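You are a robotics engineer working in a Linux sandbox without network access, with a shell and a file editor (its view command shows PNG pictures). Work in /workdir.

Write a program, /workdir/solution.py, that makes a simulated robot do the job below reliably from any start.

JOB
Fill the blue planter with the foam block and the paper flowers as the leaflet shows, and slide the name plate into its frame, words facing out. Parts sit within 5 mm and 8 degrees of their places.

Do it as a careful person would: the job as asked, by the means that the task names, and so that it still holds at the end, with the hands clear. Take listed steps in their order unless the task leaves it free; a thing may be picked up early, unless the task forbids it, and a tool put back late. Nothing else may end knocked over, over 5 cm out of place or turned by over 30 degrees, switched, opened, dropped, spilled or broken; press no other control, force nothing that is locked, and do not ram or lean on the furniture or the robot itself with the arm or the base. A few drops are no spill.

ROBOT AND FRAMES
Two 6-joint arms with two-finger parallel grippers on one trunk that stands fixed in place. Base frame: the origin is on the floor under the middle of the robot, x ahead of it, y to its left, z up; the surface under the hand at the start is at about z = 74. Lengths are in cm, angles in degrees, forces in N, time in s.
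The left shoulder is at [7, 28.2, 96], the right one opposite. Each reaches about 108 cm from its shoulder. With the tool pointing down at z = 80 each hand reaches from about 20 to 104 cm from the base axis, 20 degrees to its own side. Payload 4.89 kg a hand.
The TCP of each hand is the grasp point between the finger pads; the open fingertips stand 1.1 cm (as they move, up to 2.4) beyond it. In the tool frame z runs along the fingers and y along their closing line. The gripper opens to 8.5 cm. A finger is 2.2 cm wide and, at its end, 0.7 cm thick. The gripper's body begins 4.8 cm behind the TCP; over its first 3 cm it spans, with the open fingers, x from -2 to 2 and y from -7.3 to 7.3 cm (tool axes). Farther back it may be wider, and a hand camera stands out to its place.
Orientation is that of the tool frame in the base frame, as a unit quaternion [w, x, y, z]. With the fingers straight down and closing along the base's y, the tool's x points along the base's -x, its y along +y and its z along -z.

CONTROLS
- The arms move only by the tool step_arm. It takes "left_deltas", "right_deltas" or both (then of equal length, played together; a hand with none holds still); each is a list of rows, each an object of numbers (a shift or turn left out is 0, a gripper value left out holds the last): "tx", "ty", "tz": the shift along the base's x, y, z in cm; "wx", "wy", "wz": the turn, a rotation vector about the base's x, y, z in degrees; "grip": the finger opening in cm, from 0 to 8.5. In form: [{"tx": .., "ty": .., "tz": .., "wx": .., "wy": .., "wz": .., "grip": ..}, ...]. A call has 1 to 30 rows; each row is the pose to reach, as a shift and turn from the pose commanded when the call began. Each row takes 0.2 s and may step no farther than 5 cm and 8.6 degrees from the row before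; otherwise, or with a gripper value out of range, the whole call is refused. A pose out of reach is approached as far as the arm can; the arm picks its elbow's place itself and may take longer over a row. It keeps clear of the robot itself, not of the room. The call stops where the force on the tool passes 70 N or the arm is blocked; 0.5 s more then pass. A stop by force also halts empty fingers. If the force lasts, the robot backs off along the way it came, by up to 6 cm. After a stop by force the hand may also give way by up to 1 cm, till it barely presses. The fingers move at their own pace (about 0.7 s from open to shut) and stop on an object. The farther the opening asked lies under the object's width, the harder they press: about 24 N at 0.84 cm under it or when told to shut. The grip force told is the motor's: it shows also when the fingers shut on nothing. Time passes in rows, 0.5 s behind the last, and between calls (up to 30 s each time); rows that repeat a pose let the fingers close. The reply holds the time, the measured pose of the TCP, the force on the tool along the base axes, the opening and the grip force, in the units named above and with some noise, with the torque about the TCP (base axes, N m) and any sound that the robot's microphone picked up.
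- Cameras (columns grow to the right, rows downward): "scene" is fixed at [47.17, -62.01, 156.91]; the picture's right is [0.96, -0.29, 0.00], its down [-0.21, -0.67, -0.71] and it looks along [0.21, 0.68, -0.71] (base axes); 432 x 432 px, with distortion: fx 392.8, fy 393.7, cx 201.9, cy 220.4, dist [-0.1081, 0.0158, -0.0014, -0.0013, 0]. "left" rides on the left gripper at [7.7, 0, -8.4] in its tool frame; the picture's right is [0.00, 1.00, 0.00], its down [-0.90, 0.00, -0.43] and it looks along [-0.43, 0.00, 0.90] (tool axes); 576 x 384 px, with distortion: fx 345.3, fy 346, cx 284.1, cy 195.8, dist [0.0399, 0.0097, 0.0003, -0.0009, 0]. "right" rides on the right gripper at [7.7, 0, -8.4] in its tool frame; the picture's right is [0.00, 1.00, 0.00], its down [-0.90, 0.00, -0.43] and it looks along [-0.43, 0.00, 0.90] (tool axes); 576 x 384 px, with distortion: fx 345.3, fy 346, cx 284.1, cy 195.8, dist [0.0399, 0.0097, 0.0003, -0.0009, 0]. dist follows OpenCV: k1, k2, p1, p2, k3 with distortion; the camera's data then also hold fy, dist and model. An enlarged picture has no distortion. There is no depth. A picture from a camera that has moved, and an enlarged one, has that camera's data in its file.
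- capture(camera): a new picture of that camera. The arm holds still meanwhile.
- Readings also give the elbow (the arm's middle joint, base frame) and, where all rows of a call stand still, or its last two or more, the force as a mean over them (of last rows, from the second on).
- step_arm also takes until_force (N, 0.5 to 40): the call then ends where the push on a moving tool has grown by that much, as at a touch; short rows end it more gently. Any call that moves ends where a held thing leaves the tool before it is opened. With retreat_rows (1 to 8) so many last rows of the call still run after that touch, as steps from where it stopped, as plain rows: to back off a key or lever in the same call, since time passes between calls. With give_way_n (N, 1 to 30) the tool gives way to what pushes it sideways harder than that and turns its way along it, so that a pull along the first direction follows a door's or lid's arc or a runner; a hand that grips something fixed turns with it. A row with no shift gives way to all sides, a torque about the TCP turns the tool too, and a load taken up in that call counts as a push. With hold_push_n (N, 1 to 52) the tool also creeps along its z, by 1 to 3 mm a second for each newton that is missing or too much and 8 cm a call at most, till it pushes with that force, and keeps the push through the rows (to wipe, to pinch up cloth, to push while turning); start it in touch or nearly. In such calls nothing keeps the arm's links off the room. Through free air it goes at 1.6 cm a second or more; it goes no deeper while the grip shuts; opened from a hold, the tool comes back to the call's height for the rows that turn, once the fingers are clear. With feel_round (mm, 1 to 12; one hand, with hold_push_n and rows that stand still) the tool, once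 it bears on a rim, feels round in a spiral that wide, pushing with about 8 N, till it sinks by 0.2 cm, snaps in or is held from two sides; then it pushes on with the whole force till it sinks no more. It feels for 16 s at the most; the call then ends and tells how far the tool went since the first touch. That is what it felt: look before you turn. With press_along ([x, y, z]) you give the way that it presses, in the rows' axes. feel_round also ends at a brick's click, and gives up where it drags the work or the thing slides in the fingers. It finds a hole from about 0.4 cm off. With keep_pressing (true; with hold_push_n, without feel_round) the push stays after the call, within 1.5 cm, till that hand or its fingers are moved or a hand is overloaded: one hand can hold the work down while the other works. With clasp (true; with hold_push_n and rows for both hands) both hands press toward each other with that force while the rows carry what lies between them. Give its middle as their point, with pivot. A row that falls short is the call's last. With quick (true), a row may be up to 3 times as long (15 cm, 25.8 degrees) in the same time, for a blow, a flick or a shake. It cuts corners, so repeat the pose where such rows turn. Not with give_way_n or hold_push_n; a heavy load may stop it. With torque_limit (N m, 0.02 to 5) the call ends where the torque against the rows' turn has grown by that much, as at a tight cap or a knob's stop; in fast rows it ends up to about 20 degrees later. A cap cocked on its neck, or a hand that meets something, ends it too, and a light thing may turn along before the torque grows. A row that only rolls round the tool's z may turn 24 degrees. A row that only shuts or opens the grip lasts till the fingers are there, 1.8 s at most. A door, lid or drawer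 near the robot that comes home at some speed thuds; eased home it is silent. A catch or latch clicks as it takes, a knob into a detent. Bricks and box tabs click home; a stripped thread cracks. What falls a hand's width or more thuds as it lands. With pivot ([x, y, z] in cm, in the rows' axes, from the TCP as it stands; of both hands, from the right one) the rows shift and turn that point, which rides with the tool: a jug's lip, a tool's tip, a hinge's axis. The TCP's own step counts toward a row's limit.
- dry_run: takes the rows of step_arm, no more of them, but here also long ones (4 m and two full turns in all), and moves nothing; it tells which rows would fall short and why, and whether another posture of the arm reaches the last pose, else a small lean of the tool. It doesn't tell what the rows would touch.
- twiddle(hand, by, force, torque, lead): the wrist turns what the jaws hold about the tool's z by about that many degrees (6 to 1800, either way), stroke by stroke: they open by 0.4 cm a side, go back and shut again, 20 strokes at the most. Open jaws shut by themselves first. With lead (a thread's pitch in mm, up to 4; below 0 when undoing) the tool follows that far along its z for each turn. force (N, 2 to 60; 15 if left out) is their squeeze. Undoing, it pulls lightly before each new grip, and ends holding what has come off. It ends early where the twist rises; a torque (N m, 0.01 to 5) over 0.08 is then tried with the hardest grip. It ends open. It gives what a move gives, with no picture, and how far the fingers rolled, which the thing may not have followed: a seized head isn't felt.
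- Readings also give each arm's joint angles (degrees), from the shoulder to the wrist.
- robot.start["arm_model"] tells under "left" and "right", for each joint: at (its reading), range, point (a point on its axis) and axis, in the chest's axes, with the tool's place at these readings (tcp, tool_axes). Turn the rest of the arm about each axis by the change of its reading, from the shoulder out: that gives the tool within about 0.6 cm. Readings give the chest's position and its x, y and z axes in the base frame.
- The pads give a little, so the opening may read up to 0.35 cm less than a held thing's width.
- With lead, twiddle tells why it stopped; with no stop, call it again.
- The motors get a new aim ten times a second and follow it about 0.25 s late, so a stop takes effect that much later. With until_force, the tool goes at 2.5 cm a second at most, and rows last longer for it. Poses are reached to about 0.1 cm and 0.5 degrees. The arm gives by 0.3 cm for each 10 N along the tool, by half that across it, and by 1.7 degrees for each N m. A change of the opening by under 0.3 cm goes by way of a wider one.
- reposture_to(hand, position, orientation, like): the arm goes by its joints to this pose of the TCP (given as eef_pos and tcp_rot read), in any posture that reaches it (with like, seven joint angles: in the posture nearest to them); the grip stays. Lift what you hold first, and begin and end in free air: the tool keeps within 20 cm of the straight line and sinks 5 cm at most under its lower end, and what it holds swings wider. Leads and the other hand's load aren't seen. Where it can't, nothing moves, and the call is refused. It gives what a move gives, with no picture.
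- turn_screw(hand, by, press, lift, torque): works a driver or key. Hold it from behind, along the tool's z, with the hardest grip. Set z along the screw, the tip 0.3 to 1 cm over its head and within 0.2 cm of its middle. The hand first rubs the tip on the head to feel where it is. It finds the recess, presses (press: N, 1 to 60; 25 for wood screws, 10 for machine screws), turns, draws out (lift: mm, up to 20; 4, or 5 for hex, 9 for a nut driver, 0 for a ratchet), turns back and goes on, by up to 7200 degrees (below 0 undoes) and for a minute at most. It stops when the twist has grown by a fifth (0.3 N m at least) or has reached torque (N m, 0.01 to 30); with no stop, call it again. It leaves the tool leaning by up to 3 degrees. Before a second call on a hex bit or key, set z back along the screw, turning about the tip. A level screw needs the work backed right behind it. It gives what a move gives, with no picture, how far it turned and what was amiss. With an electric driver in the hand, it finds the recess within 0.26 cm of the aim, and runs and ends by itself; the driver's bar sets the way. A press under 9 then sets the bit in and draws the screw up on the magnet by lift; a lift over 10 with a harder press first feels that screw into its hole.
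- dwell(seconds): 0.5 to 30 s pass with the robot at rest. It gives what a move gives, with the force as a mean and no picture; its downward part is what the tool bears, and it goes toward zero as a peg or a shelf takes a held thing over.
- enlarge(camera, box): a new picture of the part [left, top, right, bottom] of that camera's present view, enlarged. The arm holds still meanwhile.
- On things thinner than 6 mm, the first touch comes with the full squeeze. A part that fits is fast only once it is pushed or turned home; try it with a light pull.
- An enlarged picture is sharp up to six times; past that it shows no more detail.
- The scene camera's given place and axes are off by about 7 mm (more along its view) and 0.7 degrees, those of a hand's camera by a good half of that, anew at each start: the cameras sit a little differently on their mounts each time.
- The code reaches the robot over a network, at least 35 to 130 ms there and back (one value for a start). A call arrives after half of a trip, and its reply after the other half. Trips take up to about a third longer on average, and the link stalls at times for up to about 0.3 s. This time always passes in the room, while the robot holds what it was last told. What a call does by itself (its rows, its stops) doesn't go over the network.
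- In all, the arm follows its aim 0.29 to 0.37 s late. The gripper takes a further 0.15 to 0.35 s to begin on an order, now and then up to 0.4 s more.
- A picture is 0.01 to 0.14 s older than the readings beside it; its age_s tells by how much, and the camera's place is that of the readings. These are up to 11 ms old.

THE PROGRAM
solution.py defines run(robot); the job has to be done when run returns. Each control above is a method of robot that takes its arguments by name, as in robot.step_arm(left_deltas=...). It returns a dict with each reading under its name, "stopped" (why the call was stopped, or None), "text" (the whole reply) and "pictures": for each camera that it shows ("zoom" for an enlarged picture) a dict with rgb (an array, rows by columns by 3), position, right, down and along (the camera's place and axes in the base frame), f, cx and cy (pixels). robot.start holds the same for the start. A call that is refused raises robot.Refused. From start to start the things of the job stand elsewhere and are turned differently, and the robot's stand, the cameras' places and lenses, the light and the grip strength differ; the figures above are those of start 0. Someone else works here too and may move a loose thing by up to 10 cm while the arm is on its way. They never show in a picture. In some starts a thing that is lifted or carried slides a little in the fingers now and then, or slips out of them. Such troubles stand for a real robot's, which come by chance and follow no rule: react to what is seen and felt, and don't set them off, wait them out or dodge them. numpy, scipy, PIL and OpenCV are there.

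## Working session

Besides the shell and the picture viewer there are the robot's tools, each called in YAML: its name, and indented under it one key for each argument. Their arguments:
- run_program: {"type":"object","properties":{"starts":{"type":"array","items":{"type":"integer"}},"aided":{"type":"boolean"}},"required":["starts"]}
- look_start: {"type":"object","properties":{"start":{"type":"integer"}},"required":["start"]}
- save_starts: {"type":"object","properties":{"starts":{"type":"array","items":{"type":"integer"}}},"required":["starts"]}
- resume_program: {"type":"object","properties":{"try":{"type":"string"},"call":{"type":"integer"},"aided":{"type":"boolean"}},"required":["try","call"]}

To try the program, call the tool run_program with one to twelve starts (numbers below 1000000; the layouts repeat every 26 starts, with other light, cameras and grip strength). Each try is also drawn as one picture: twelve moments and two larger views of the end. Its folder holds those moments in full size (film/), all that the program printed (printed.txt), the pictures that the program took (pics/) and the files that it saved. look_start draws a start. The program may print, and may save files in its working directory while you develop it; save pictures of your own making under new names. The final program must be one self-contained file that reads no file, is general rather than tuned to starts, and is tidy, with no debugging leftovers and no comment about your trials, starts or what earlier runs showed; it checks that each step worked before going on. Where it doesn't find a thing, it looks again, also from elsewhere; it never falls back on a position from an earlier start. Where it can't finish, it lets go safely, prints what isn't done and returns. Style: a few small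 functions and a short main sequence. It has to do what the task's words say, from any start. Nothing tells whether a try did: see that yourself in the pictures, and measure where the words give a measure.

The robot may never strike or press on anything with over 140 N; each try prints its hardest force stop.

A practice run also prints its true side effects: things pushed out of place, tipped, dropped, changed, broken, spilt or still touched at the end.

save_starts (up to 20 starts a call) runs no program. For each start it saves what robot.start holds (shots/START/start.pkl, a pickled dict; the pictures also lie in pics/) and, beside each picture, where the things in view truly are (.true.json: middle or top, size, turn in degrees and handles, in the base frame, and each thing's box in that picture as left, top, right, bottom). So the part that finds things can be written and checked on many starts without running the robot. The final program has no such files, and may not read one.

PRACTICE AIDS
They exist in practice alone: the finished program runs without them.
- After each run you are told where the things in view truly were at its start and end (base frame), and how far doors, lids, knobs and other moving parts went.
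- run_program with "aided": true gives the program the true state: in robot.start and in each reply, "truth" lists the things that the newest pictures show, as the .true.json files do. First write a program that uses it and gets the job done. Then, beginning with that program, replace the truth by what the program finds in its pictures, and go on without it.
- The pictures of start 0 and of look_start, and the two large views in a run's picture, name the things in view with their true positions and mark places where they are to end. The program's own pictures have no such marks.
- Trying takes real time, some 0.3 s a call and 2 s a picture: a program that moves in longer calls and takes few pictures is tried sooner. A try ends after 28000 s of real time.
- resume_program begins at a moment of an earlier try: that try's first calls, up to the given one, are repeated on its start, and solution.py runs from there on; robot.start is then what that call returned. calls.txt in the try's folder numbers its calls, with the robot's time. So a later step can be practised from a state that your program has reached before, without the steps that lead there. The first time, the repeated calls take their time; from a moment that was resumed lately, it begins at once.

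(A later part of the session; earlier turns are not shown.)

```bash
cd /workdir/dev/src; cat 40_measuring.py 50_finding.py
```

```text
# ---------------------------------------------------------------- measuring
#
# A "marks" function takes a picture, a thing's pose and a reach, and looks for the thing's
# features that far round where they should be. Each feature gives a point in the thing's
# frame, and a point and the normal of a plane in the room that it was seen to lie on.

UPRIGHT, ANY_WAY = np.array([1, 1, 1, 0, 0, 1]), np.array([1, 1, 1, 1, 1, 0])
ON_TABLE, BETWEEN_PADS = np.array([1, 1, 0, 0, 0, 1]), np.array([1, 0, 1, 0, 1, 0])
SIDEWAYS, IN_HOLE = np.array([0, 1, 1, 1, 0, 0]), np.array([0, 0, 1, 1, 1, 0])
UNTURNED, LOOSE = np.array([0, 1, 1, 0, 0, 0]), np.array([1, 1, 1, 1, 1, 1])


def fit(pose, marks, pictures, free, reaches=(1.0, 0.6, 0.35, 0.2, 0.12)):
    """The pose that suits the marks best, and the marks that agree with it."""
    for reach in reaches:
        points, seen, normals = map(np.concatenate, zip(*(marks(p, pose, reach) for p in pictures)))

        def misses(step):
            off = dot(carry(pose @ nudge(step * free), points) - seen, normals)
            damped = np.sign(off) * np.sqrt(np.log1p((4 * off / reach) ** 2)) * reach / 4
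            return np.r_[damped, step * [0.04, 0.04, 0.04, 0.006, 0.006, 0.006]]

        pose = pose @ nudge(least_squares(misses, np.zeros(6), max_nfev=20).x * free)
    return pose, points[abs(dot(carry(pose, points) - seen, normals)) < 0.07]


def edge_marks(picture, pose, points, tangents, colour, reach):
    """Marks for an outline that runs anticlockwise round an area of this colour."""
    there = carry(pose, points)
    outward = unit(np.cross(tangents @ pose[:3, :3].T, picture.eye - there))
    pixel = 1 / picture.scale(there.mean(0))
    step, lag = max(pixel / 2, 0.01), 3
    count = int(reach / step) + 1
    offsets = step * np.arange(-count - 2 * lag, count + 2 * lag + 1)
    line = there[:, None] + offsets[:, None] * outward[:, None]
    colours, labels = picture.colour_at(line), picture.label_at(line)
    contrast = length(colours[:, 2 * lag:] - colours[:, :-2 * lag])[:, lag:-lag]
    inside, outside = labels[:, :-4 * lag], labels[:, 4 * lag:]
    contrast = contrast * (outside != LABEL["unseen"])
    rows = np.arange(len(points))
    choice = (contrast * (inside == LABEL[colour]) * np.where(outside == inside, 0.4, 1)).argmax(1)
    near = abs(np.arange(contrast.shape[1]) - choice[:, None]) <= lag
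    weight = near * np.maximum(contrast - 0.6 * contrast[rows, choice][:, None], 0)
    offset = weight @ offsets[2 * lag:-2 * lag] / np.maximum(weight.sum(1), 1e-6)
    good = ((contrast[rows, choice] > 12) & (inside[rows, choice] == LABEL[colour])
            & (choice > 0) & (choice < 2 * count))
    return points[good], (there + offset[:, None] * outward)[good], outward[good]


def spot_marks(picture, points, seen):
    """Marks for single points, each seen on the ray through a point in the room."""
    points, seen = np.reshape(points, (-1, 3)), np.reshape(seen, (-1, 3))
    ray = frame(seen, seen - picture.eye, axis(picture.pose, 0))
    return np.vstack([points] * 2), np.vstack([seen] * 2), np.vstack([axis(ray, 0), axis(ray, 1)])


def rim_marks(picture, pose, reach):
    points, tangents = [], []
    for inset, (out, way) in product((0, WALL), ((X, Y), (Y, -X), (-X, -Y), (-Y, X))):
        half = abs(way @ PLANTER) / 2 - WALL - 0.3
        along = np.linspace(-half, half, 9 + int(half))[:, None]
        points.append(out * (PLANTER / 2 - inset) + along * way)
        tangents.append(np.tile(-way if inset else way, (len(along), 1)))
    return edge_marks(picture, pose, np.vstack(points), np.vstack(tangents), "blue", reach)


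def hole_marks(picture, pose, reach):
    step, half = 0.04, reach + 0.6
    ticks = np.arange(-half, half, step)
    patch = grid(ticks, ticks, [0.0])[:, :, 0]
    points, seen = [], []
    for hole in HOLES:
        there = carry(pose, hole + patch)
        shade, labels = picture.colour_at(there)[..., 1], picture.label_at(there)
        if np.mean(labels == LABEL["green"]) < 0.3:
            continue
        shade = shade / np.median(shade[labels == LABEL["green"]])
        blobs, count = ndimage.label(shade < 0.62)
        for index in range(1, count + 1):
            dark = patch[blobs == index]
            size = np.sqrt(len(dark) / np.pi) * step
            round_it = ndimage.binary_dilation(blobs == index, iterations=3)
            if (0.75 < size / HOLE_RADIUS < 1.25 and length(dark - dark.mean(0)).max() < 1.25 * size
                    and abs(dark).max() < half - 2 * step and labels[round_it].all()):
                weight = round_it * np.clip((0.8 - shade) / 0.35, 0, 1)
                points.append(hole)
                seen.append(np.tensordot(weight, there, 2) / weight.sum())
    return spot_marks(picture, points, seen)


def best_box(layer, step, size, yaws, border, wall=np.inf):
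    """The score, middle cell and yaw of the box in which the layer stands out most from its border."""
    half = int((size[0] / 2 + 2 * border) / step)
    ticks = np.arange(-half, half + 1) * step
    found = []
    for yaw in yaws:
        out = (abs(grid(ticks, ticks, [0])[:, :, 0] @ spin(Z, yaw)[:3, :2]) - np.array(size[:2]) / 2).max(-1)
        inside, around = (out < 0) & (out > -wall), (out > 0.14 * border) & (out < border)
        scores = cv2.filter2D(layer, -1, inside / inside.sum() - around / around.sum(), borderType=cv2.BORDER_CONSTANT)
        found.append((scores.max(), np.unravel_index(scores.argmax(), scores.shape), yaw))
    return max(found)


def print_marks(picture, pose, reach):
    """Marks for the two ends of the red line of words on the plate."""
    step, margin = 0.05, 2 * reach + 0.6
    patch = WORDS_AT + grid(np.arange(-3 - margin, 3 + margin, step), [0], np.arange(-margin, margin, step))[:, 0]
    red, green, blue = np.log(np.moveaxis(picture.colour_at(carry(pose, patch)) + 8, -1, 0))
    tints = [tint - np.percentile(tint[len(tint) // 4:-len(tint) // 4], 40) for tint in (red - green, red + blue - 2 * green)]
    ink = ndimage.grey_closing(np.clip(np.minimum(*tints) / 0.1 - 0.3, 0, 1), (7, 1))
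    score, cell, slope = best_box(ink, step, WORDS, np.arange(-30, 31, 1.5) * min(reach, 1), 0.35)
    legible = score > 0.35 and angle(at(pose) - picture.eye, axis(pose, 1)) < 78
    ends = np.outer([-0.5, 0.5] if legible else [], X) * WORDS[0]
    return spot_marks(picture, WORDS_AT + ends, carry(pose @ shift(patch[cell]) @ spin(Y, -slope), ends))


def plate_marks(picture, pose, reach):
    """Marks for the plate's words; at short reach, where they show, for the outline of its face."""
    words = print_marks(picture, pose, reach)
    if reach > 0.4 or len(words[0]) == 0:
        return words
    points, tangents = [], []
    for out, way in ((X, Z), (Z, -X), (-X, -Z), (-Z, X)):
        half = abs(way @ PLATE) / 2 - 0.3
        along = np.arange(-half, half, 0.25)[:, None]
        points.append((out - Y - Z) * PLATE / 2 + along * way)
        tangents.append(np.tile(way, (len(along), 1)))
    return edge_marks(picture, pose, np.vstack(points), np.vstack(tangents), "table", reach)


def flower_marks(flower, head_only=False):
    species = flower.species
    stem = [(s, STEM_RADIUS, side) for s in np.arange(0.6, species.bare_stem - 0.2, 0.3)
            for side in (90, -90)]
    stem += [(0.2, 0.2, side) for side in (165, 180, 195)]
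    sides = range(75, 160, 10) if species is TULIP else range(4, 70, 8)
    head = [(*species.head, sign * side) for side in sides for sign in (1, -1)]
    outlines = [(head, flower.head_colour)] + ([] if head_only else [(stem, "green")])

    def marks(picture, pose, reach):
        found = []
        for outline, colour in outlines:
            along, radius, side = np.array(outline).T
            centres = np.outer(along, Z)
            view = frame(centres, carry(inverse(pose), picture.eye[None]) - centres, Z) @ spin(Z, side)
            points = centres + radius[:, None] * axis(view, 0)
            found.append(edge_marks(picture, pose, points, axis(view, 1), colour, reach))
        return tuple(map(np.concatenate, zip(*found)))

    return marks


def measure(part, pictures, free, reaches=(1.0, 0.6, 0.35, 0.2, 0.12)):
    """Corrects the part's pose by the pictures, and tells whether they show it there."""
    if isinstance(part, Flower):
        marks, enough = flower_marks(part, head_only=free is IN_HOLE), 25 if free is ANY_WAY else 9
    else:
        marks, enough = {"planter": (rim_marks, 25), "foam": (hole_marks, 4), "plate": (plate_marks, 25)}[part.name]
    pose, agreeing = fit(part.pose, marks, pictures, free, reaches)
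    note("measure", part, len(agreeing), "moved", np.r_[difference(np.eye(4), inverse(part.pose) @ pose)], "at", at(pose))
    if len(agreeing) >= enough:
        part.pose = pose
    return len(agreeing) >= enough


def calibrate(cameras, pictures, foam):
    """Seats the cameras so that all their pictures agree on the foam's holes; gives its pose."""
    for reach in (1.3, 0.7, 0.3):
        sightings = []
        for picture in pictures:
            points, seen, _ = hole_marks(picture, foam, reach)
            sightings.append((picture, points, unit(carry(inverse(picture.pose), seen))))

        def misses(values):
            seats = {id(c): nudge(v) for c, v in zip(cameras, values[6:].reshape(-1, 6))}
            pose = foam @ nudge(values[:6] * UPRIGHT)
            off = [np.cross(carry(inverse(p.mount @ seats[id(p.camera)]) @ pose, points), rays).ravel()
                   for p, points, rays in sightings]
            return np.concatenate([*off, 0.01 * values])

        best = least_squares(misses, np.zeros(6 + 6 * len(cameras)), loss="soft_l1", f_scale=0.03)
        foam = foam @ nudge(best.x[:6] * UPRIGHT)
        for camera, values in zip(cameras, best.x[6:].reshape(-1, 6)):
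            camera.seat = nudge(values)
    counts = [sum(len(points) for p, points, _ in sightings if p.camera is c) for c in cameras]
    return foam, counts, np.sqrt(np.mean(best.fun ** 2))
# ---------------------------------------------------------------- finding things

class Votes:
    """For each small cell of the room over the table, how many pictures show each colour there."""

    STEP, SHAPE = 0.5, (170, 260, 44)

    def __init__(self, pictures, table):
        self.origin = np.array([30.0, -72.0, table])
        self.counts = np.zeros((len(LABEL), *self.SHAPE), np.uint8)
        for layer in range(self.SHAPE[2]):
            plane = shift(self.origin + layer * self.STEP * Z)
            labels = np.array([p.labels_on(plane, self.SHAPE[:2], self.STEP) for p in pictures])
            for label in LABEL.values():
                self.counts[label, :, :, layer] = np.sum(labels == label, 0)
        self.seen = len(pictures) - self.counts[LABEL["unseen"]]

    def count(self, *colours):
        return sum(self.counts[LABEL[colour]] for colour in colours)

    def share(self, *colours):
        return self.count(*colours) / (self.seen + np.float32(0.7))

    def place(self, cells):
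        return self.origin + self.STEP * np.asarray(cells)

    def read(self, volume, points):
        cells = np.moveaxis((points - self.origin) / self.STEP, -1, 0)
        return ndimage.map_coordinates(volume, cells, order=1)

    def cells_of(self, points):
        cells = np.round((points - self.origin) / self.STEP).astype(int)
        volume = np.zeros(self.SHAPE, bool)
        volume[tuple(np.clip(cells, 0, np.array(self.SHAPE) - 1).T)] = True
        return volume

    def peaks(self, volume, least, most):
        """The places of the highest peaks of the volume."""
        cells = np.argwhere((volume == ndimage.maximum_filter(volume, 9)) & (volume > least))
        return self.place(cells[np.argsort(-volume[tuple(cells.T)])[:most]])


def find_box(votes, colour, size, height, wall=np.inf):
    """The pose, up to a half turn, of the best box of this colour with its top at that height."""
    layer = votes.share(colour)[:, :, round(height / votes.STEP)]
    _, cell, yaw = best_box(layer, votes.STEP, size, range(0, 180, 3), 1.5, wall)
    return frame(votes.place([*cell, height / votes.STEP]), Z, heading(yaw))


def either_way(pose, score):
    return max((pose, pose @ spin(Z, 180)), key=score)


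def find_foam(votes, pictures, height):
    pose = find_box(votes, "green", FOAM, height)
    return either_way(pose, lambda way: sum(len(hole_marks(p, way, 1.0)[0]) for p in pictures))


def best_fit(guesses, marks, pictures, free, least, name):
    """The pose, fitted from one of the guesses, that the most marks agree with."""
    pose, agreeing = max((fit(guess, marks, pictures, free) for guess in guesses), key=lambda found: len(found[1]))
    note("best", name, len(agreeing))
    if len(agreeing) < least:
        raise Trouble(f"the {name} is not to be seen")
    return pose


def find_planter(votes, pictures, earlier=None):
    """The planter's pose. Its front is told by the brass posts, or by an earlier scene once it has contents."""
    def posts_seen(way):
        posts = carry(way, grid([-4.1, -3.8, 3.8, 4.1], [-3.7, -4.0], np.arange(-4, -0.4, 0.4)).reshape(2, -1, 3))
        return sum(np.sum(p.label_at(posts) == LABEL["yellow"], 1).min() for p in pictures)

    box = find_box(votes, "blue", PLANTER, PLANTER[2], wall=WALL + 0.1)
    guesses = [*box @ shift(np.outer([0, -1, 1], Y) * (PLANTER[1] - WALL))] + ([earlier.planter.pose] if earlier else [])
    pose = best_fit(guesses, rim_marks, pictures, ON_TABLE, 60, "planter")
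    if earlier and earlier.contents():
        return either_way(pose, lambda way: axis(way, 0) @ axis(earlier.planter.pose, 0))
    return either_way(pose, lambda way: posts_seen(way) - 4 * axis(way, 1)[0])    # far posts hardly show


def hulls(mask, least):
    """The convex hulls of the mask's patches that have at least so many cells."""
    patches, count = ndimage.label(ndimage.binary_dilation(mask, iterations=3))
    for index in range(1, count + 1):
        cells = np.argwhere(mask & (patches == index))
        if len(cells) >= least:
            corners = cv2.convexHull(cells[:, ::-1].astype(np.int32))
            yield cv2.fillConvexPoly(np.zeros(mask.shape, np.uint8), corners, 1) > 0


def find_table(votes):
    """The cells of the table top; toward the robot and to its left it ends where the floor shows."""
    evidence = votes.count("table")[:, :, 0] - 2.8 * votes.count("other")[:, :, 0]
    sums = evidence[::-1].cumsum(0)[::-1].cumsum(1)
    near, left = np.unravel_index(sums.argmax(), sums.shape)
    top = np.zeros(sums.shape, bool)
    top[near:, :left + 1] = True
    return top


def find_leaflets(votes, table):
    """The heights of the leaflets, which lean away from the robot."""
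    paper, bare = (ndimage.gaussian_filter(votes.share(c)[:, :, 0], 1) for c in ("paper", "table"))
    sheets = ndimage.binary_opening((paper > 0.3) & (paper > 1.3 * bare), iterations=2)
    heights = np.zeros(table.shape)
    for base in hulls(sheets & table.any(0), 400):
        ramp = base * np.cumsum(base, 0) * votes.STEP * LEAFLET_SLOPE
        heights = np.maximum(heights, np.minimum(ramp, LEAFLET_HEIGHT))
    return heights


def likeness(flower, pictures):
    """How much the pictures look like the flower at its pose, from 0 to 1."""
    def share(points, colours, views):
        labels = np.array([p.label_at(points) for p in pictures]) * views[:, None]
        maybe_hidden = np.isin(labels, [LABEL["blue"], LABEL["wood"]]).sum() * ("blue" not in colours)
        return np.isin(labels, [LABEL[c] for c in colours]).sum(), np.count_nonzero(labels) - 0.7 * maybe_hidden

    along, radius = flower.species.head
    slant = np.array([angle(p.eye - flower.point(along), axis(flower.pose, 2)) for p in pictures])
    head = flower.point(along) + 0.55 * radius * np.vstack([np.eye(3), -np.eye(3)])
    stem = flower.point(np.arange(0.4, flower.species.green - 0.2, 0.3))
    tints = [flower.head_colour]
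    if flower.species is TULIP:
        counts = [share(stem, ["green"], slant > 25), share(head, tints, slant < 150)]
    else:
        calyx = carry(flower.pose, 0.55 * heading(np.arange(0, 360, 60)) + 5.5 * Z)
        front, back = share(head, tints, slant < 75), share(calyx, ["green"], slant > 95)
        counts = [share(stem, ["green"], slant > 55), np.add(front, back),
                  share(flower.point(np.r_[-1.0, -0.7, 7.5, 8.0]), set(COLOURS) - {"green"}, abs(slant - 90) < 40)]
    return np.prod([hits / (total + 2) for hits, total in counts])


def petal_colour(daisy, pictures):
    ring = carry(daisy.pose, 1.4 * heading(np.arange(0, 360, 10)) + 6.1 * Z)
    labels = np.array([p.label_at(ring) for p in pictures])
    return "pink" if np.sum(labels == LABEL["pink"]) > 0.15 * np.count_nonzero(labels) else "white"


def thin_green(votes, parts):
    """How much each cell looks like a stem, leaving out those at the points of known parts."""
    green = votes.share("green")
    thin = ndimage.gaussian_filter(green, 0.6) - ndimage.gaussian_filter(green, 1.8)
    return thin * ~ndimage.binary_dilation(votes.cells_of(parts), iterations=3)


def stem_way(votes, stems, origin, along):
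    """The direction in which the cells at these distances from the origin look most like a stem."""
    ways = heading(*grid(np.arange(0, 360, 3), np.arange(-90, 91, 3)).reshape(-1, 2).T)
    return ways[votes.read(stems, origin + along[:, None, None] * ways).mean(0).argmax()]


def guesses_from_heads(votes, stems, room, species, colour):
    along, radius = species.head
    blur = 0.55 * radius / votes.STEP
    heads = votes.share(colour)
    heads = ndimage.gaussian_filter(heads, blur) - 0.8 * ndimage.gaussian_filter(heads, 2.2 * blur)
    for head in votes.peaks(heads * room, 0.13, 4 if species is TULIP else 10):
        way = stem_way(votes, stems, head, np.arange(0.5, species.green, 0.6) - along)
        yield Flower(species, colour, frame(head - along * way, way, Z + 0.01 * X))


def guesses_from_stems(votes, stems, room):
    """Daisies along short green sticks: the petals hide a daisy's middle from many sides."""
    ticks = np.arange(-7, 7, 0.2)
    for seed in votes.peaks(stems * room, 0.1, 14):
        way = stem_way(votes, stems, seed, np.arange(-2.5, 2.6, 0.5))
        profile = votes.read(stems, seed + np.outer(ticks, way))
        middle = seed + way * ticks[ndimage.uniform_filter1d(profile, 29, mode="constant").argmax()]
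        lying = heading(azimuth(way) + np.array([0, 180]), DAISY.slope)
        for way in lying if abs(way[2]) < 0.6 else [way * np.sign(way[2])]:
            yield Flower(DAISY, "yellow", frame(middle - way * DAISY.green / 2, way, Z + 0.01 * X))


def confirmed(guesses, pictures):
    """The guessed flowers that the pictures bear out, each fitted to them, the best first."""
    found = []
    for flower in guesses:
        flower.pose = fit(flower.pose, flower_marks(flower), pictures, ANY_WAY)[0]
        if flower.species is DAISY:
            flower.colour = petal_colour(flower, pictures)
        found.append((likeness(flower, pictures), flower))
    return [flower for score, flower in sorted(found, key=lambda pair: -pair[0]) if score > 0.3]


def find_clutter(votes, table, parts):
    """The heights of the blocks and of other people's things; parts are points on the job's own."""
    level = votes.STEP * np.arange(votes.SHAPE[2])
    wood = (votes.share("wood") > 0.42) & (votes.share("table") < 0.2) & (level <= BLOCK_HEIGHT)
    blocks = np.logical_and.accumulate(wood[:, :, 1:], 2).sum(2) * votes.STEP
    blocks = ndimage.median_filter(blocks, 3)
    taken = ndimage.binary_dilation(votes.cells_of(parts).any(2), iterations=3)
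    foreign = ndimage.binary_erosion(table, iterations=2) & ~taken
    foreign &= ndimage.binary_opening(votes.share("table", "blue")[:, :, 0] < 0.15) & (votes.seen[:, :, 0] > 1)
    bright = ndimage.uniform_filter(votes.share("paper"), (3, 3, 1)) > 0.4
    tall = (bright * level * (level < 12)).max(2)
    rest = np.where(tall > BLOCK_HEIGHT, tall + 4, np.where(blocks > 0, 0, 2))
    return np.maximum(blocks, foreign * rest)


def relief(votes, heights):
    """Points over the tops and sides of a map of heights."""
    level = np.arange(0, heights.max() + votes.STEP, votes.STEP)
    top, foot = heights[..., None], ndimage.minimum_filter(heights, 3)[..., None]
    return votes.place(np.argwhere((top > 0) & (level < top + 0.25) & (level > foot - 0.26)))
```

```bash
cd /workdir/dev/src; cat 55_scene.py 60_moving.py 70_survey.py
```

```text
class Scene:
    """Where everything is, as a set of pictures shows it."""

    def __init__(self, pictures, table, earlier=None):
        votes = Votes(pictures, table)
        top = find_table(votes)
        leaflets = find_leaflets(votes, top)
        self.table = table
        ground = ndimage.binary_erosion(top, iterations=3)[..., None]
        self.ground, self.edge = (votes.place(np.argwhere(cells)) for cells in (ground, top[..., None] & ~ground))
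        self.planter = Box("planter", PLANTER, find_planter(votes, pictures, earlier))
        self.foam = Box("foam", FOAM, self.planter.pose @ FOAM_HOME)
        self.block = Box("block", PLATE_BLOCK, find_box(votes, "wood", PLATE_BLOCK, PLATE_BLOCK[2]))
        self.plate = Box("plate", PLATE, self.block.pose @ PLATE_IN_BLOCK)
        self.planted, self.loose, self.clutter = {}, [], np.empty((0, 3))
        self.find_filling(votes, pictures)
        self.find_loose(votes, pictures, leaflets)
        heights = find_clutter(votes, top & (leaflets == 0), self.points())
        clutter = relief(votes, np.maximum(leaflets, heights))
        self.clutter = clutter[length(self.block.outside(clutter)[:, :2]) > 1.2]

    def find_filling(self, votes, pictures):
        """Finds the foam block, in the planter or not, and the flowers that stand in it."""
        flowers = [Flower(species, colour, np.eye(4)) for species, colour, _ in PLAN]
        self.planted = {i: flower for i, flower in enumerate(flowers) if self.stands_in(flower, i, pictures)}
        if not self.planted:
            guesses = [self.foam.pose, *(find_foam(votes, pictures, FOAM[2] + raised) for raised in (0, 2.3, 4.6))]
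            self.foam.pose = best_fit(guesses, hole_marks, pictures, LOOSE, 20, "foam block")

    def find_loose(self, votes, pictures, leaflets):
        level = votes.STEP * np.arange(votes.SHAPE[2])
        room = (leaflets < 1)[..., None] & (level > 0)
        stems = thin_green(votes, self.foam.skin())
        for _, colour, _ in PLAN[:4]:
            self.admit(confirmed(guesses_from_heads(votes, stems, room, TULIP, colour), pictures))
        room &= level < 11
        stems = thin_green(votes, np.vstack([part.skin() for part in (self.foam, *self.flowers())]))
        self.admit(confirmed([*guesses_from_heads(votes, stems, room, DAISY, "yellow"),
                              *guesses_from_stems(votes, stems, room)], pictures))

    def admit(self, flowers):
        for flower in flowers:
            stem = flower.point(np.linspace(0, flower.species.green, 8))
            apart = all(cKDTree(other.balls()[:, :3]).query(stem)[0].mean() > 1.5 for other in self.flowers())
            wanted = sum(colour == flower.colour for _, colour, _ in PLAN)
            resting = flower.skin()[:, 2].min() < self.table + 7
            if apart and resting and sum(other.colour == flower.colour for other in self.flowers()) < wanted:
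                flower.settle(self.table)
                self.loose.append(flower)

    def flowers(self):
        return [*self.planted.values(), *self.loose]

    def points(self, without=()):
        parts = [self.planter, self.foam, self.block, self.plate, *self.flowers()]
        return np.vstack([self.clutter, *(part.skin() for part in parts if part not in without)])

    def home(self, index):
        """The pose of the flower that stands in this hole, with its x axis toward the front."""
        return self.foam.pose @ shift(HOLES[index] - HOLE_DEPTH * Z) @ spin(Z, -90)

    def stands_in(self, flower, index, pictures):
        """Whether the pictures show the flower at the bottom of this hole."""
        flower.pose = self.home(index)
        return (measure(flower, pictures, IN_HOLE) and sits_at(flower.pose, self.home(index), 0.45)
                and (flower.species is TULIP or petal_colour(flower, pictures) == flower.colour))

    def foam_is_home(self):
        return sits_at(self.foam.pose, self.planter.pose @ FOAM_HOME)

    def plate_is_home(self):
        return sits_at(self.plate.pose, self.planter.pose @ PLATE_HOME)

    def faces_away(self):
        return axis(self.planter.pose, 1)[0] < 0.3 and not self.contents()

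    def bouquet(self):
        """Points over the planter as it will be when it is full."""
        pose = self.planter.pose @ spin(Z, 180 * self.faces_away())
        flowers = [Flower(species, colour, pose @ FOAM_HOME @ shift(hole - HOLE_DEPTH * Z)) for species, colour, hole in PLAN]
        return np.vstack([part.skin() for part in (self.planter, Box("plate", PLATE, pose @ PLATE_HOME), *flowers)])

    def contents(self):
        """The parts that stand in the planter and move with it."""
        boxes = [box for box, home in ((self.foam, self.foam_is_home()), (self.plate, self.plate_is_home())) if home]
        return [*boxes, *self.planted.values()]


def undone(scene):
    """The names of the parts that the scene, if there is one, does not show in their places."""
    steps = [("name plate", scene and scene.plate_is_home()), ("foam block", scene and scene.foam_is_home())]
    steps += [(f"{colour} {kind.name}", scene and i in scene.planted) for i, (kind, colour, _) in enumerate(PLAN)]
    return [name for name, done in steps if not done]
# ---------------------------------------------------------------- moving and looking

ROW_KEYS = ("tx", "ty", "tz", "wx", "wy", "wz")
WIDE_OPEN, HIGH = 8.5, 108.0


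def parking(hand):
    return tool_pose(hand, [40, 48 * SIDE[hand], HIGH], -Z, 0)


def line(a, b, step):
    """Poses from a to b in a straight line."""
    way, twist = difference(a, b)
    t = np.linspace(0, 1, int(max(length(way) / step, length(twist) / min(8 * step, 5))) + 2)[1:, None]
    poses = turn(t * twist) @ a
    poses[:, :3, 3] = at(a) + t * way
    return poses


class Arms:
    """The robot's readings, its plain moves and its cameras."""

    def __init__(self, robot):
        self.robot, self.reading = robot, robot.start
        self.cameras = {hand: Camera() for hand in SIDE}
        self.aim = {hand: self.pose(hand) for hand in SIDE}
        self.held = {}      # for a hand that holds a part: that part

    def pose(self, hand):
        pose = shift(self.reading[f"{hand}_eef_pos"])
        pose[:3, :3] = Rotation.from_quat(np.roll(self.reading[f"{hand}_tcp_rot"], -1)).as_matrix()
        return pose

    def gap(self, hand):
        return self.reading[f"{hand}_finger_gap"]

    def hold(self, hand):
        """The pose of the tool in the frame of the part that it holds."""
        return inverse(self.held[hand].pose) @ self.pose(hand)

    def load(self, hand):
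        return moved(inverse(self.pose(hand)), self.held[hand].balls()) if hand in self.held else None

    def balls(self, hand, pose=None):
        pose = self.pose(hand) if pose is None else pose
        return np.column_stack(body_balls(hand, pose, self.gap(hand), self.load(hand))[:2])

    def step(self, hand, rows, **options):
        before = self.pose(hand)
        self.reading = self.robot.step_arm(**{f"{hand}_deltas": rows}, **options)
        if hand in self.held:
            self.held[hand].pose = self.pose(hand) @ inverse(before) @ self.held[hand].pose
            if "left the tool" in str(self.reading["stopped"]) or self.gap(hand) < 0.08:
                self.aim[hand] = self.pose(hand)
                raise Trouble(f"the {self.held.pop(hand)} slipped out of the fingers")

    def follow(self, hand, poses, **options):
        """Runs through the poses, and tells whether the hand got to the end."""
        poses = np.concatenate([poses, poses[-1:]])
        for part in np.array_split(poses, (len(poses) - 1) // 30 + 1):
            rows = np.hstack(difference(self.aim[hand], part)).tolist()
            self.step(hand, [dict(zip(ROW_KEYS, row)) for row in rows], **options)
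            miss, twist = difference(part[-1], self.pose(hand))
            if self.reading["stopped"] or length(miss) > 0.8 or length(twist) > 3:
                self.aim[hand] = self.pose(hand)
                return False
            self.aim[hand] = shift(0.25 * miss) @ part[-1]
        return True

    def slide(self, hand, goal, step=1.0, **options):
        return self.follow(hand, line(self.aim[hand], goal, step), **options)

    def grip(self, hand, opening):
        self.held.pop(hand, None)
        if abs(self.gap(hand) - opening) > 0.1:
            self.step(hand, [{"grip": float(opening)}] * 2)

    def picture(self, hand, points=None):
        """A new picture of the hand's camera, enlarged round the points if there are any."""
        if points is None:
            data = self.robot.capture(camera=hand)["pictures"][hand]
            return Picture(data, self.cameras[hand], moved(self.pose(hand), gripper_balls(self.gap(hand))))
        lens = self.robot.start["pictures"][hand]
        local = carry(inverse(self.pose(hand) @ CAMERA @ self.cameras[hand].seat), points)
        depth = np.maximum(local[:, 2:], 3)
        pixels = lens["f"] * local[:, :2] / depth + [lens["cx"], lens["cy"]]
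        whole = np.array(lens["rgb"].shape[1::-1])
        half = (np.ptp(pixels, axis=0) / 2 + 2.5 * lens["f"] / depth.min()) / whole
        half = np.clip(half.max(), 0.1, 0.5) * whole
        centre = np.clip((pixels.min(0) + pixels.max(0)) / 2, half, whole - half)
        box = np.r_[centre - half, centre + half].round().astype(int).tolist()
        return Picture(self.robot.enlarge(camera=hand, box=box)["pictures"]["zoom"], self.cameras[hand], [])


class Rig(Arms):
    """Arms that find their way through the scene."""

    scene = table = move = None

    def obstacles(self, without=()):
        return cKDTree(self.scene.points([*without, *self.held.values()]) if self.scene else np.zeros((1, 3)))

    def room(self, hand, poses, gap, obstacles, other, load=None, slack=0):
        """How much room hand, arm and load have at each pose; less than none if out of reach.

        other holds balls over the other arm; with slack, the obstacles count as so much smaller.
        """
        centres, radii, able = body_balls(hand, poses, gap, load)
        centres, room = centres[able], np.full(able.shape, -9.0)
        spare = centres[..., 2] - radii - (self.scene.table if self.scene else TABLE_GUESS) + 0.3
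        for i, radius in enumerate(1.1 * radii):
            near = obstacles.query(centres[:, i], distance_upper_bound=radius + 3)[0]
            spare[:, i] = np.minimum(spare[:, i], near - radius + slack)
        for ball in other:
            spare = np.minimum(spare, length(centres - ball[:3]) - radii - ball[3] - 1)
        room[able] = np.minimum(spare.min(-1), 3)
        return room

    def routes(self, hand, goal):
        """Ways to the goal, the plain ones first."""
        def raised(pose, height):
            for blend in (0, 0.3, 0.6, 1):
                place = at(pose) + blend * 0.3 * (at(parking(hand)) - at(pose))
                stop = tool_pose(hand, [*place[:2], max(place[2], height)],
                                 axis(pose, 2) * (1 - blend) - Z * blend, wrist_roll(hand, pose))
                if arm_balls(hand, stop)[1]:
                    break
            return stop

        start = self.aim[hand]
        yield [start, goal]
        for height in (HIGH - 20, HIGH - 12, HIGH - 4, HIGH + 2):
            yield [start, raised(start, height), raised(goal, height), goal]
        random = np.random.default_rng(0)
        for _ in range(60):
            place = random.uniform([35, -30, HIGH - 15], [70, 50, HIGH + 8]) * [1, SIDE[hand], 1]
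            middle = tool_pose(hand, place, -Z, wrist_roll(hand, (start, goal)[random.integers(2)]))
            ends = [raised(shift(random.uniform([-8, -5, 0], [2, 5, 0])) @ pose @ shift(-Z * random.uniform(0, 6)),
                           random.uniform(HIGH - 25, HIGH)) for pose in (start, goal)]
            yield [start, ends[0], middle, ends[1], goal]

    def way(self, hand, goal, other, tries):
        """Poses that lead to the goal through free air, or None."""
        obstacles = self.obstacles()
        for stops in islice(self.routes(hand, goal), tries):
            poses = np.concatenate([[self.aim[hand]], sweep(hand, stops)])
            room = self.room(hand, poses, self.gap(hand), obstacles, other, self.load(hand))
            enough = np.full(len(poses), 1.5)
            travelled = np.r_[0, np.cumsum(length(np.diff(at(poses), axis=0)))]
            for end, distance in ((room[0], travelled), (room[-1], travelled[-1] - travelled)):
                enough = np.minimum(enough, np.clip(end, -1, 0.6 * abs(end)) - 0.1 + np.maximum(distance - 3, 0) * 0.15)
            if np.all(room[1:] >= enough[1:]) and room[-1] > -0.3:
                return np.concatenate([poses[1:], [goal]])

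    def go(self, hand, goal, alone=False):
        """Brings the hand to the goal; the other hand makes way if it has to and is empty."""
        other = OTHER[hand]
        stays = alone or other in self.held or self.is_parked(other)
        poses = self.way(hand, goal, self.balls(other), 65 if stays else 5)
        if poses is None and not stays:
            self.park(other, alone=True)
            poses = self.way(hand, goal, self.balls(other), 65)
        if poses is None:
            raise Trouble(f"there is no free way for the {hand} arm")
        if not self.follow(hand, poses):
            raise Trouble(f"the {hand} arm was held up: {self.reading['stopped']}")

    def is_parked(self, hand):
        return length(at(self.pose(hand)) - at(parking(hand))) < 2

    def park(self, hand, alone=False):
        if not self.is_parked(hand):
            self.go(hand, parking(hand), alone)

    def viewpoint(self, hand, targets, ways, distance, without, other):
        """The cost and pose for the hand to see the targets, as nearly as can be from one of the ways."""
        sides = heading(*grid(np.arange(0, 360, 10), np.arange(24, 90, 8)).reshape(-1, 2).T)
        cost = angle(sides[:, None], np.reshape(ways, (-1, 3))).min(1)
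        sides, cost = sides[cost < 65], cost[cost < 65]
        eyes = (targets.min(0) + targets.max(0)) / 2 + distance * sides
        sight = targets + np.linspace(0.05, 0.9, 30)[:, None, None, None] * (eyes[:, None] - targets)
        hidden = self.obstacles(without).query(sight, distance_upper_bound=0.6)[0] < 0.6
        if OTHER[hand] in self.held:
            for *centre, radius in zip(*body_balls(OTHER[hand], self.pose(OTHER[hand]), self.gap(OTHER[hand]))[:2]):
                hidden |= length(sight - centre[0]) < radius
        cost += 120 * hidden.any(0).mean(-1)
        poses = frame(eyes, -sides, X)[:, None] @ spin(Z, np.arange(0, 360, 30)) @ inverse(CAMERA)
        local = carry(inverse(poses @ CAMERA), targets)
        beyond = (abs(local[..., :2] / local[..., 2:] + [0, 0.08]) > [0.72, 0.42]).any(-1).mean(-1)
        cost = (cost[:, None] + 100 * beyond + 0.1 * angle(axis(poses, 2), -Z)
                + 0.04 * abs(wrist_roll(hand, poses) - wrist_roll(hand, self.aim[hand])))
        cost[self.room(hand, poses, WIDE_OPEN, self.obstacles(), other) < 2] = np.inf
        return cost.min(), poses.reshape(-1, 4, 4)[cost.argmin()]

    def face(self, targets, ways, distance=26, without=(), hands=SIDE, clear_of=None):
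        """Brings the empty hand that sees the targets best to its viewpoint, and names it.

        clear_of is a pose that the other hand is about to take.
        """
        views = {}
        for hand in (hand for hand in hands if hand not in self.held):
            other = OTHER[hand]
            stops = [self.pose(other) if other in self.held else parking(other)]
            balls = np.vstack([self.balls(other, pose) for pose in stops + [clear_of] * (clear_of is not None)])
            views[hand] = self.viewpoint(hand, targets, ways, distance, without, balls)
        hand = min(views, key=lambda h: views[h][0] + 0.2 * length(at(views[h][1]) - at(self.pose(h))))
        if views[hand][0] == np.inf:
            raise Trouble("there is no place to look from")
        self.go(hand, views[hand][1])
        self.grip(hand, WIDE_OPEN)
        return hand

    def look(self, targets, ways, distance=26, without=()):
        return self.picture(self.face(targets, ways, distance, without), targets)
# ---------------------------------------------------------------- the survey

TABLE_GUESS = 74.0
# Where a hand looks from: x, y to its own side, the camera's side, and the tool's lean along x and y.
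LOOKOUTS = [(50, 34, 180, 0, 0), (47, 8, 180, 0.05, 0), (50, 2, 90, 0, 0), (68, -4, 90, 0, -0.35),
            (72, 14, 270, 0, 0), (90, 22, 90, 0.45, 0), (78, 40, 90, 0, -0.1)]
PRINT = WORDS_AT + [3 * X, -3 * X, 1.5 * Z]


def overview(rig, hand, offset):
    side, pictures = SIDE[hand], []
    rig.park(OTHER[hand])
    rig.grip(hand, WIDE_OPEN)
    for x, y, camera, lean_x, lean_y in LOOKOUTS:
        rig.go(hand, frame(offset + [x, side * y - 4, HIGH], np.array([lean_x, side * lean_y, -1]),
                           heading(side * camera)))
        pictures.append(rig.picture(hand))
    if rig.cameras[hand].gains is None:
        rig.cameras[hand].balance(pictures)
    return pictures


def first_survey(rig, pictures):
    """Calibrates the cameras on the foam's holes, from afar and then from close by."""
    cameras = list(rig.cameras.values())
    for camera in cameras:
        camera.seat = np.eye(4)
    foam = find_foam(Votes(pictures, TABLE_GUESS), pictures, FOAM[2])
    foam = calibrate(cameras, pictures, foam)[0]
    rig.scene = Scene(pictures, at(foam)[2] - FOAM[2])
    for hand in ("right", "left"):
        for way, distance in ((heading(-120, 45), 28), (Z, 21), (heading(120, 45), 28)):
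            pictures.append(rig.picture(rig.face(carry(foam, HOLES), way, distance, hands=[hand])))
    foam, counts, error = calibrate(cameras, pictures, foam)
    note("calibrated", counts, round(error, 3), at(foam))
    if min(counts) < 30 or error > 0.03:
        raise Trouble("the cameras do not agree")
    rig.table = at(foam)[2] - FOAM[2]


def see_plate(rig, pose):
    """Looks for the plate's print round this pose, and tells whether it is there."""
    plate = rig.scene.plate
    guess = Box(plate.name, PLATE, pose)
    ways = heading(azimuth(-axis(pose, 1)) + np.array([-30, 30]), 40)
    pictures = [rig.look(carry(pose, PRINT), way, without=[plate]) for way in ways]
    found = measure(guess, pictures, UPRIGHT)
    if found:
        plate.pose = guess.pose
    return found


def front_views(rig):
    """Two pictures of all that is to stand in the foam."""
    home = rig.scene.planter.pose @ FOAM_HOME
    targets = carry(home, grid([-9, 9], [0], [1, 13]).reshape(-1, 3))
    ways = heading(azimuth(-axis(home, 1)) + np.array([-30, 30]), 38)
    return [rig.look(targets, way, 34, rig.scene.flowers()) for way in ways]


def survey(rig, number):
    """Looks over the whole table, each time from somewhat different places."""
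    offset = 2.5 * heading(140 * number) * (number > 0)
    pictures = [picture for hand in SIDE for picture in overview(rig, hand, offset)]
    if rig.table is None:
        first_survey(rig, pictures)
    fitted = rig.scene.plate_is_home()
    if rig.scene.foam_is_home():
        pictures += front_views(rig)
    scene = rig.scene = Scene(pictures, rig.table, rig.scene)
    note("scene", round(scene.table, 2), "planter", at(scene.planter.pose), round(azimuth(axis(scene.planter.pose, 0)), 1), "foam", at(scene.foam.pose), list(scene.planted))
    note("loose", *[f"{f} {f.point(9 if f.species is TULIP else 3.65).round(1)}" for f in scene.loose])
    if fitted:
        see_plate(rig, scene.planter.pose @ PLATE_HOME)
```

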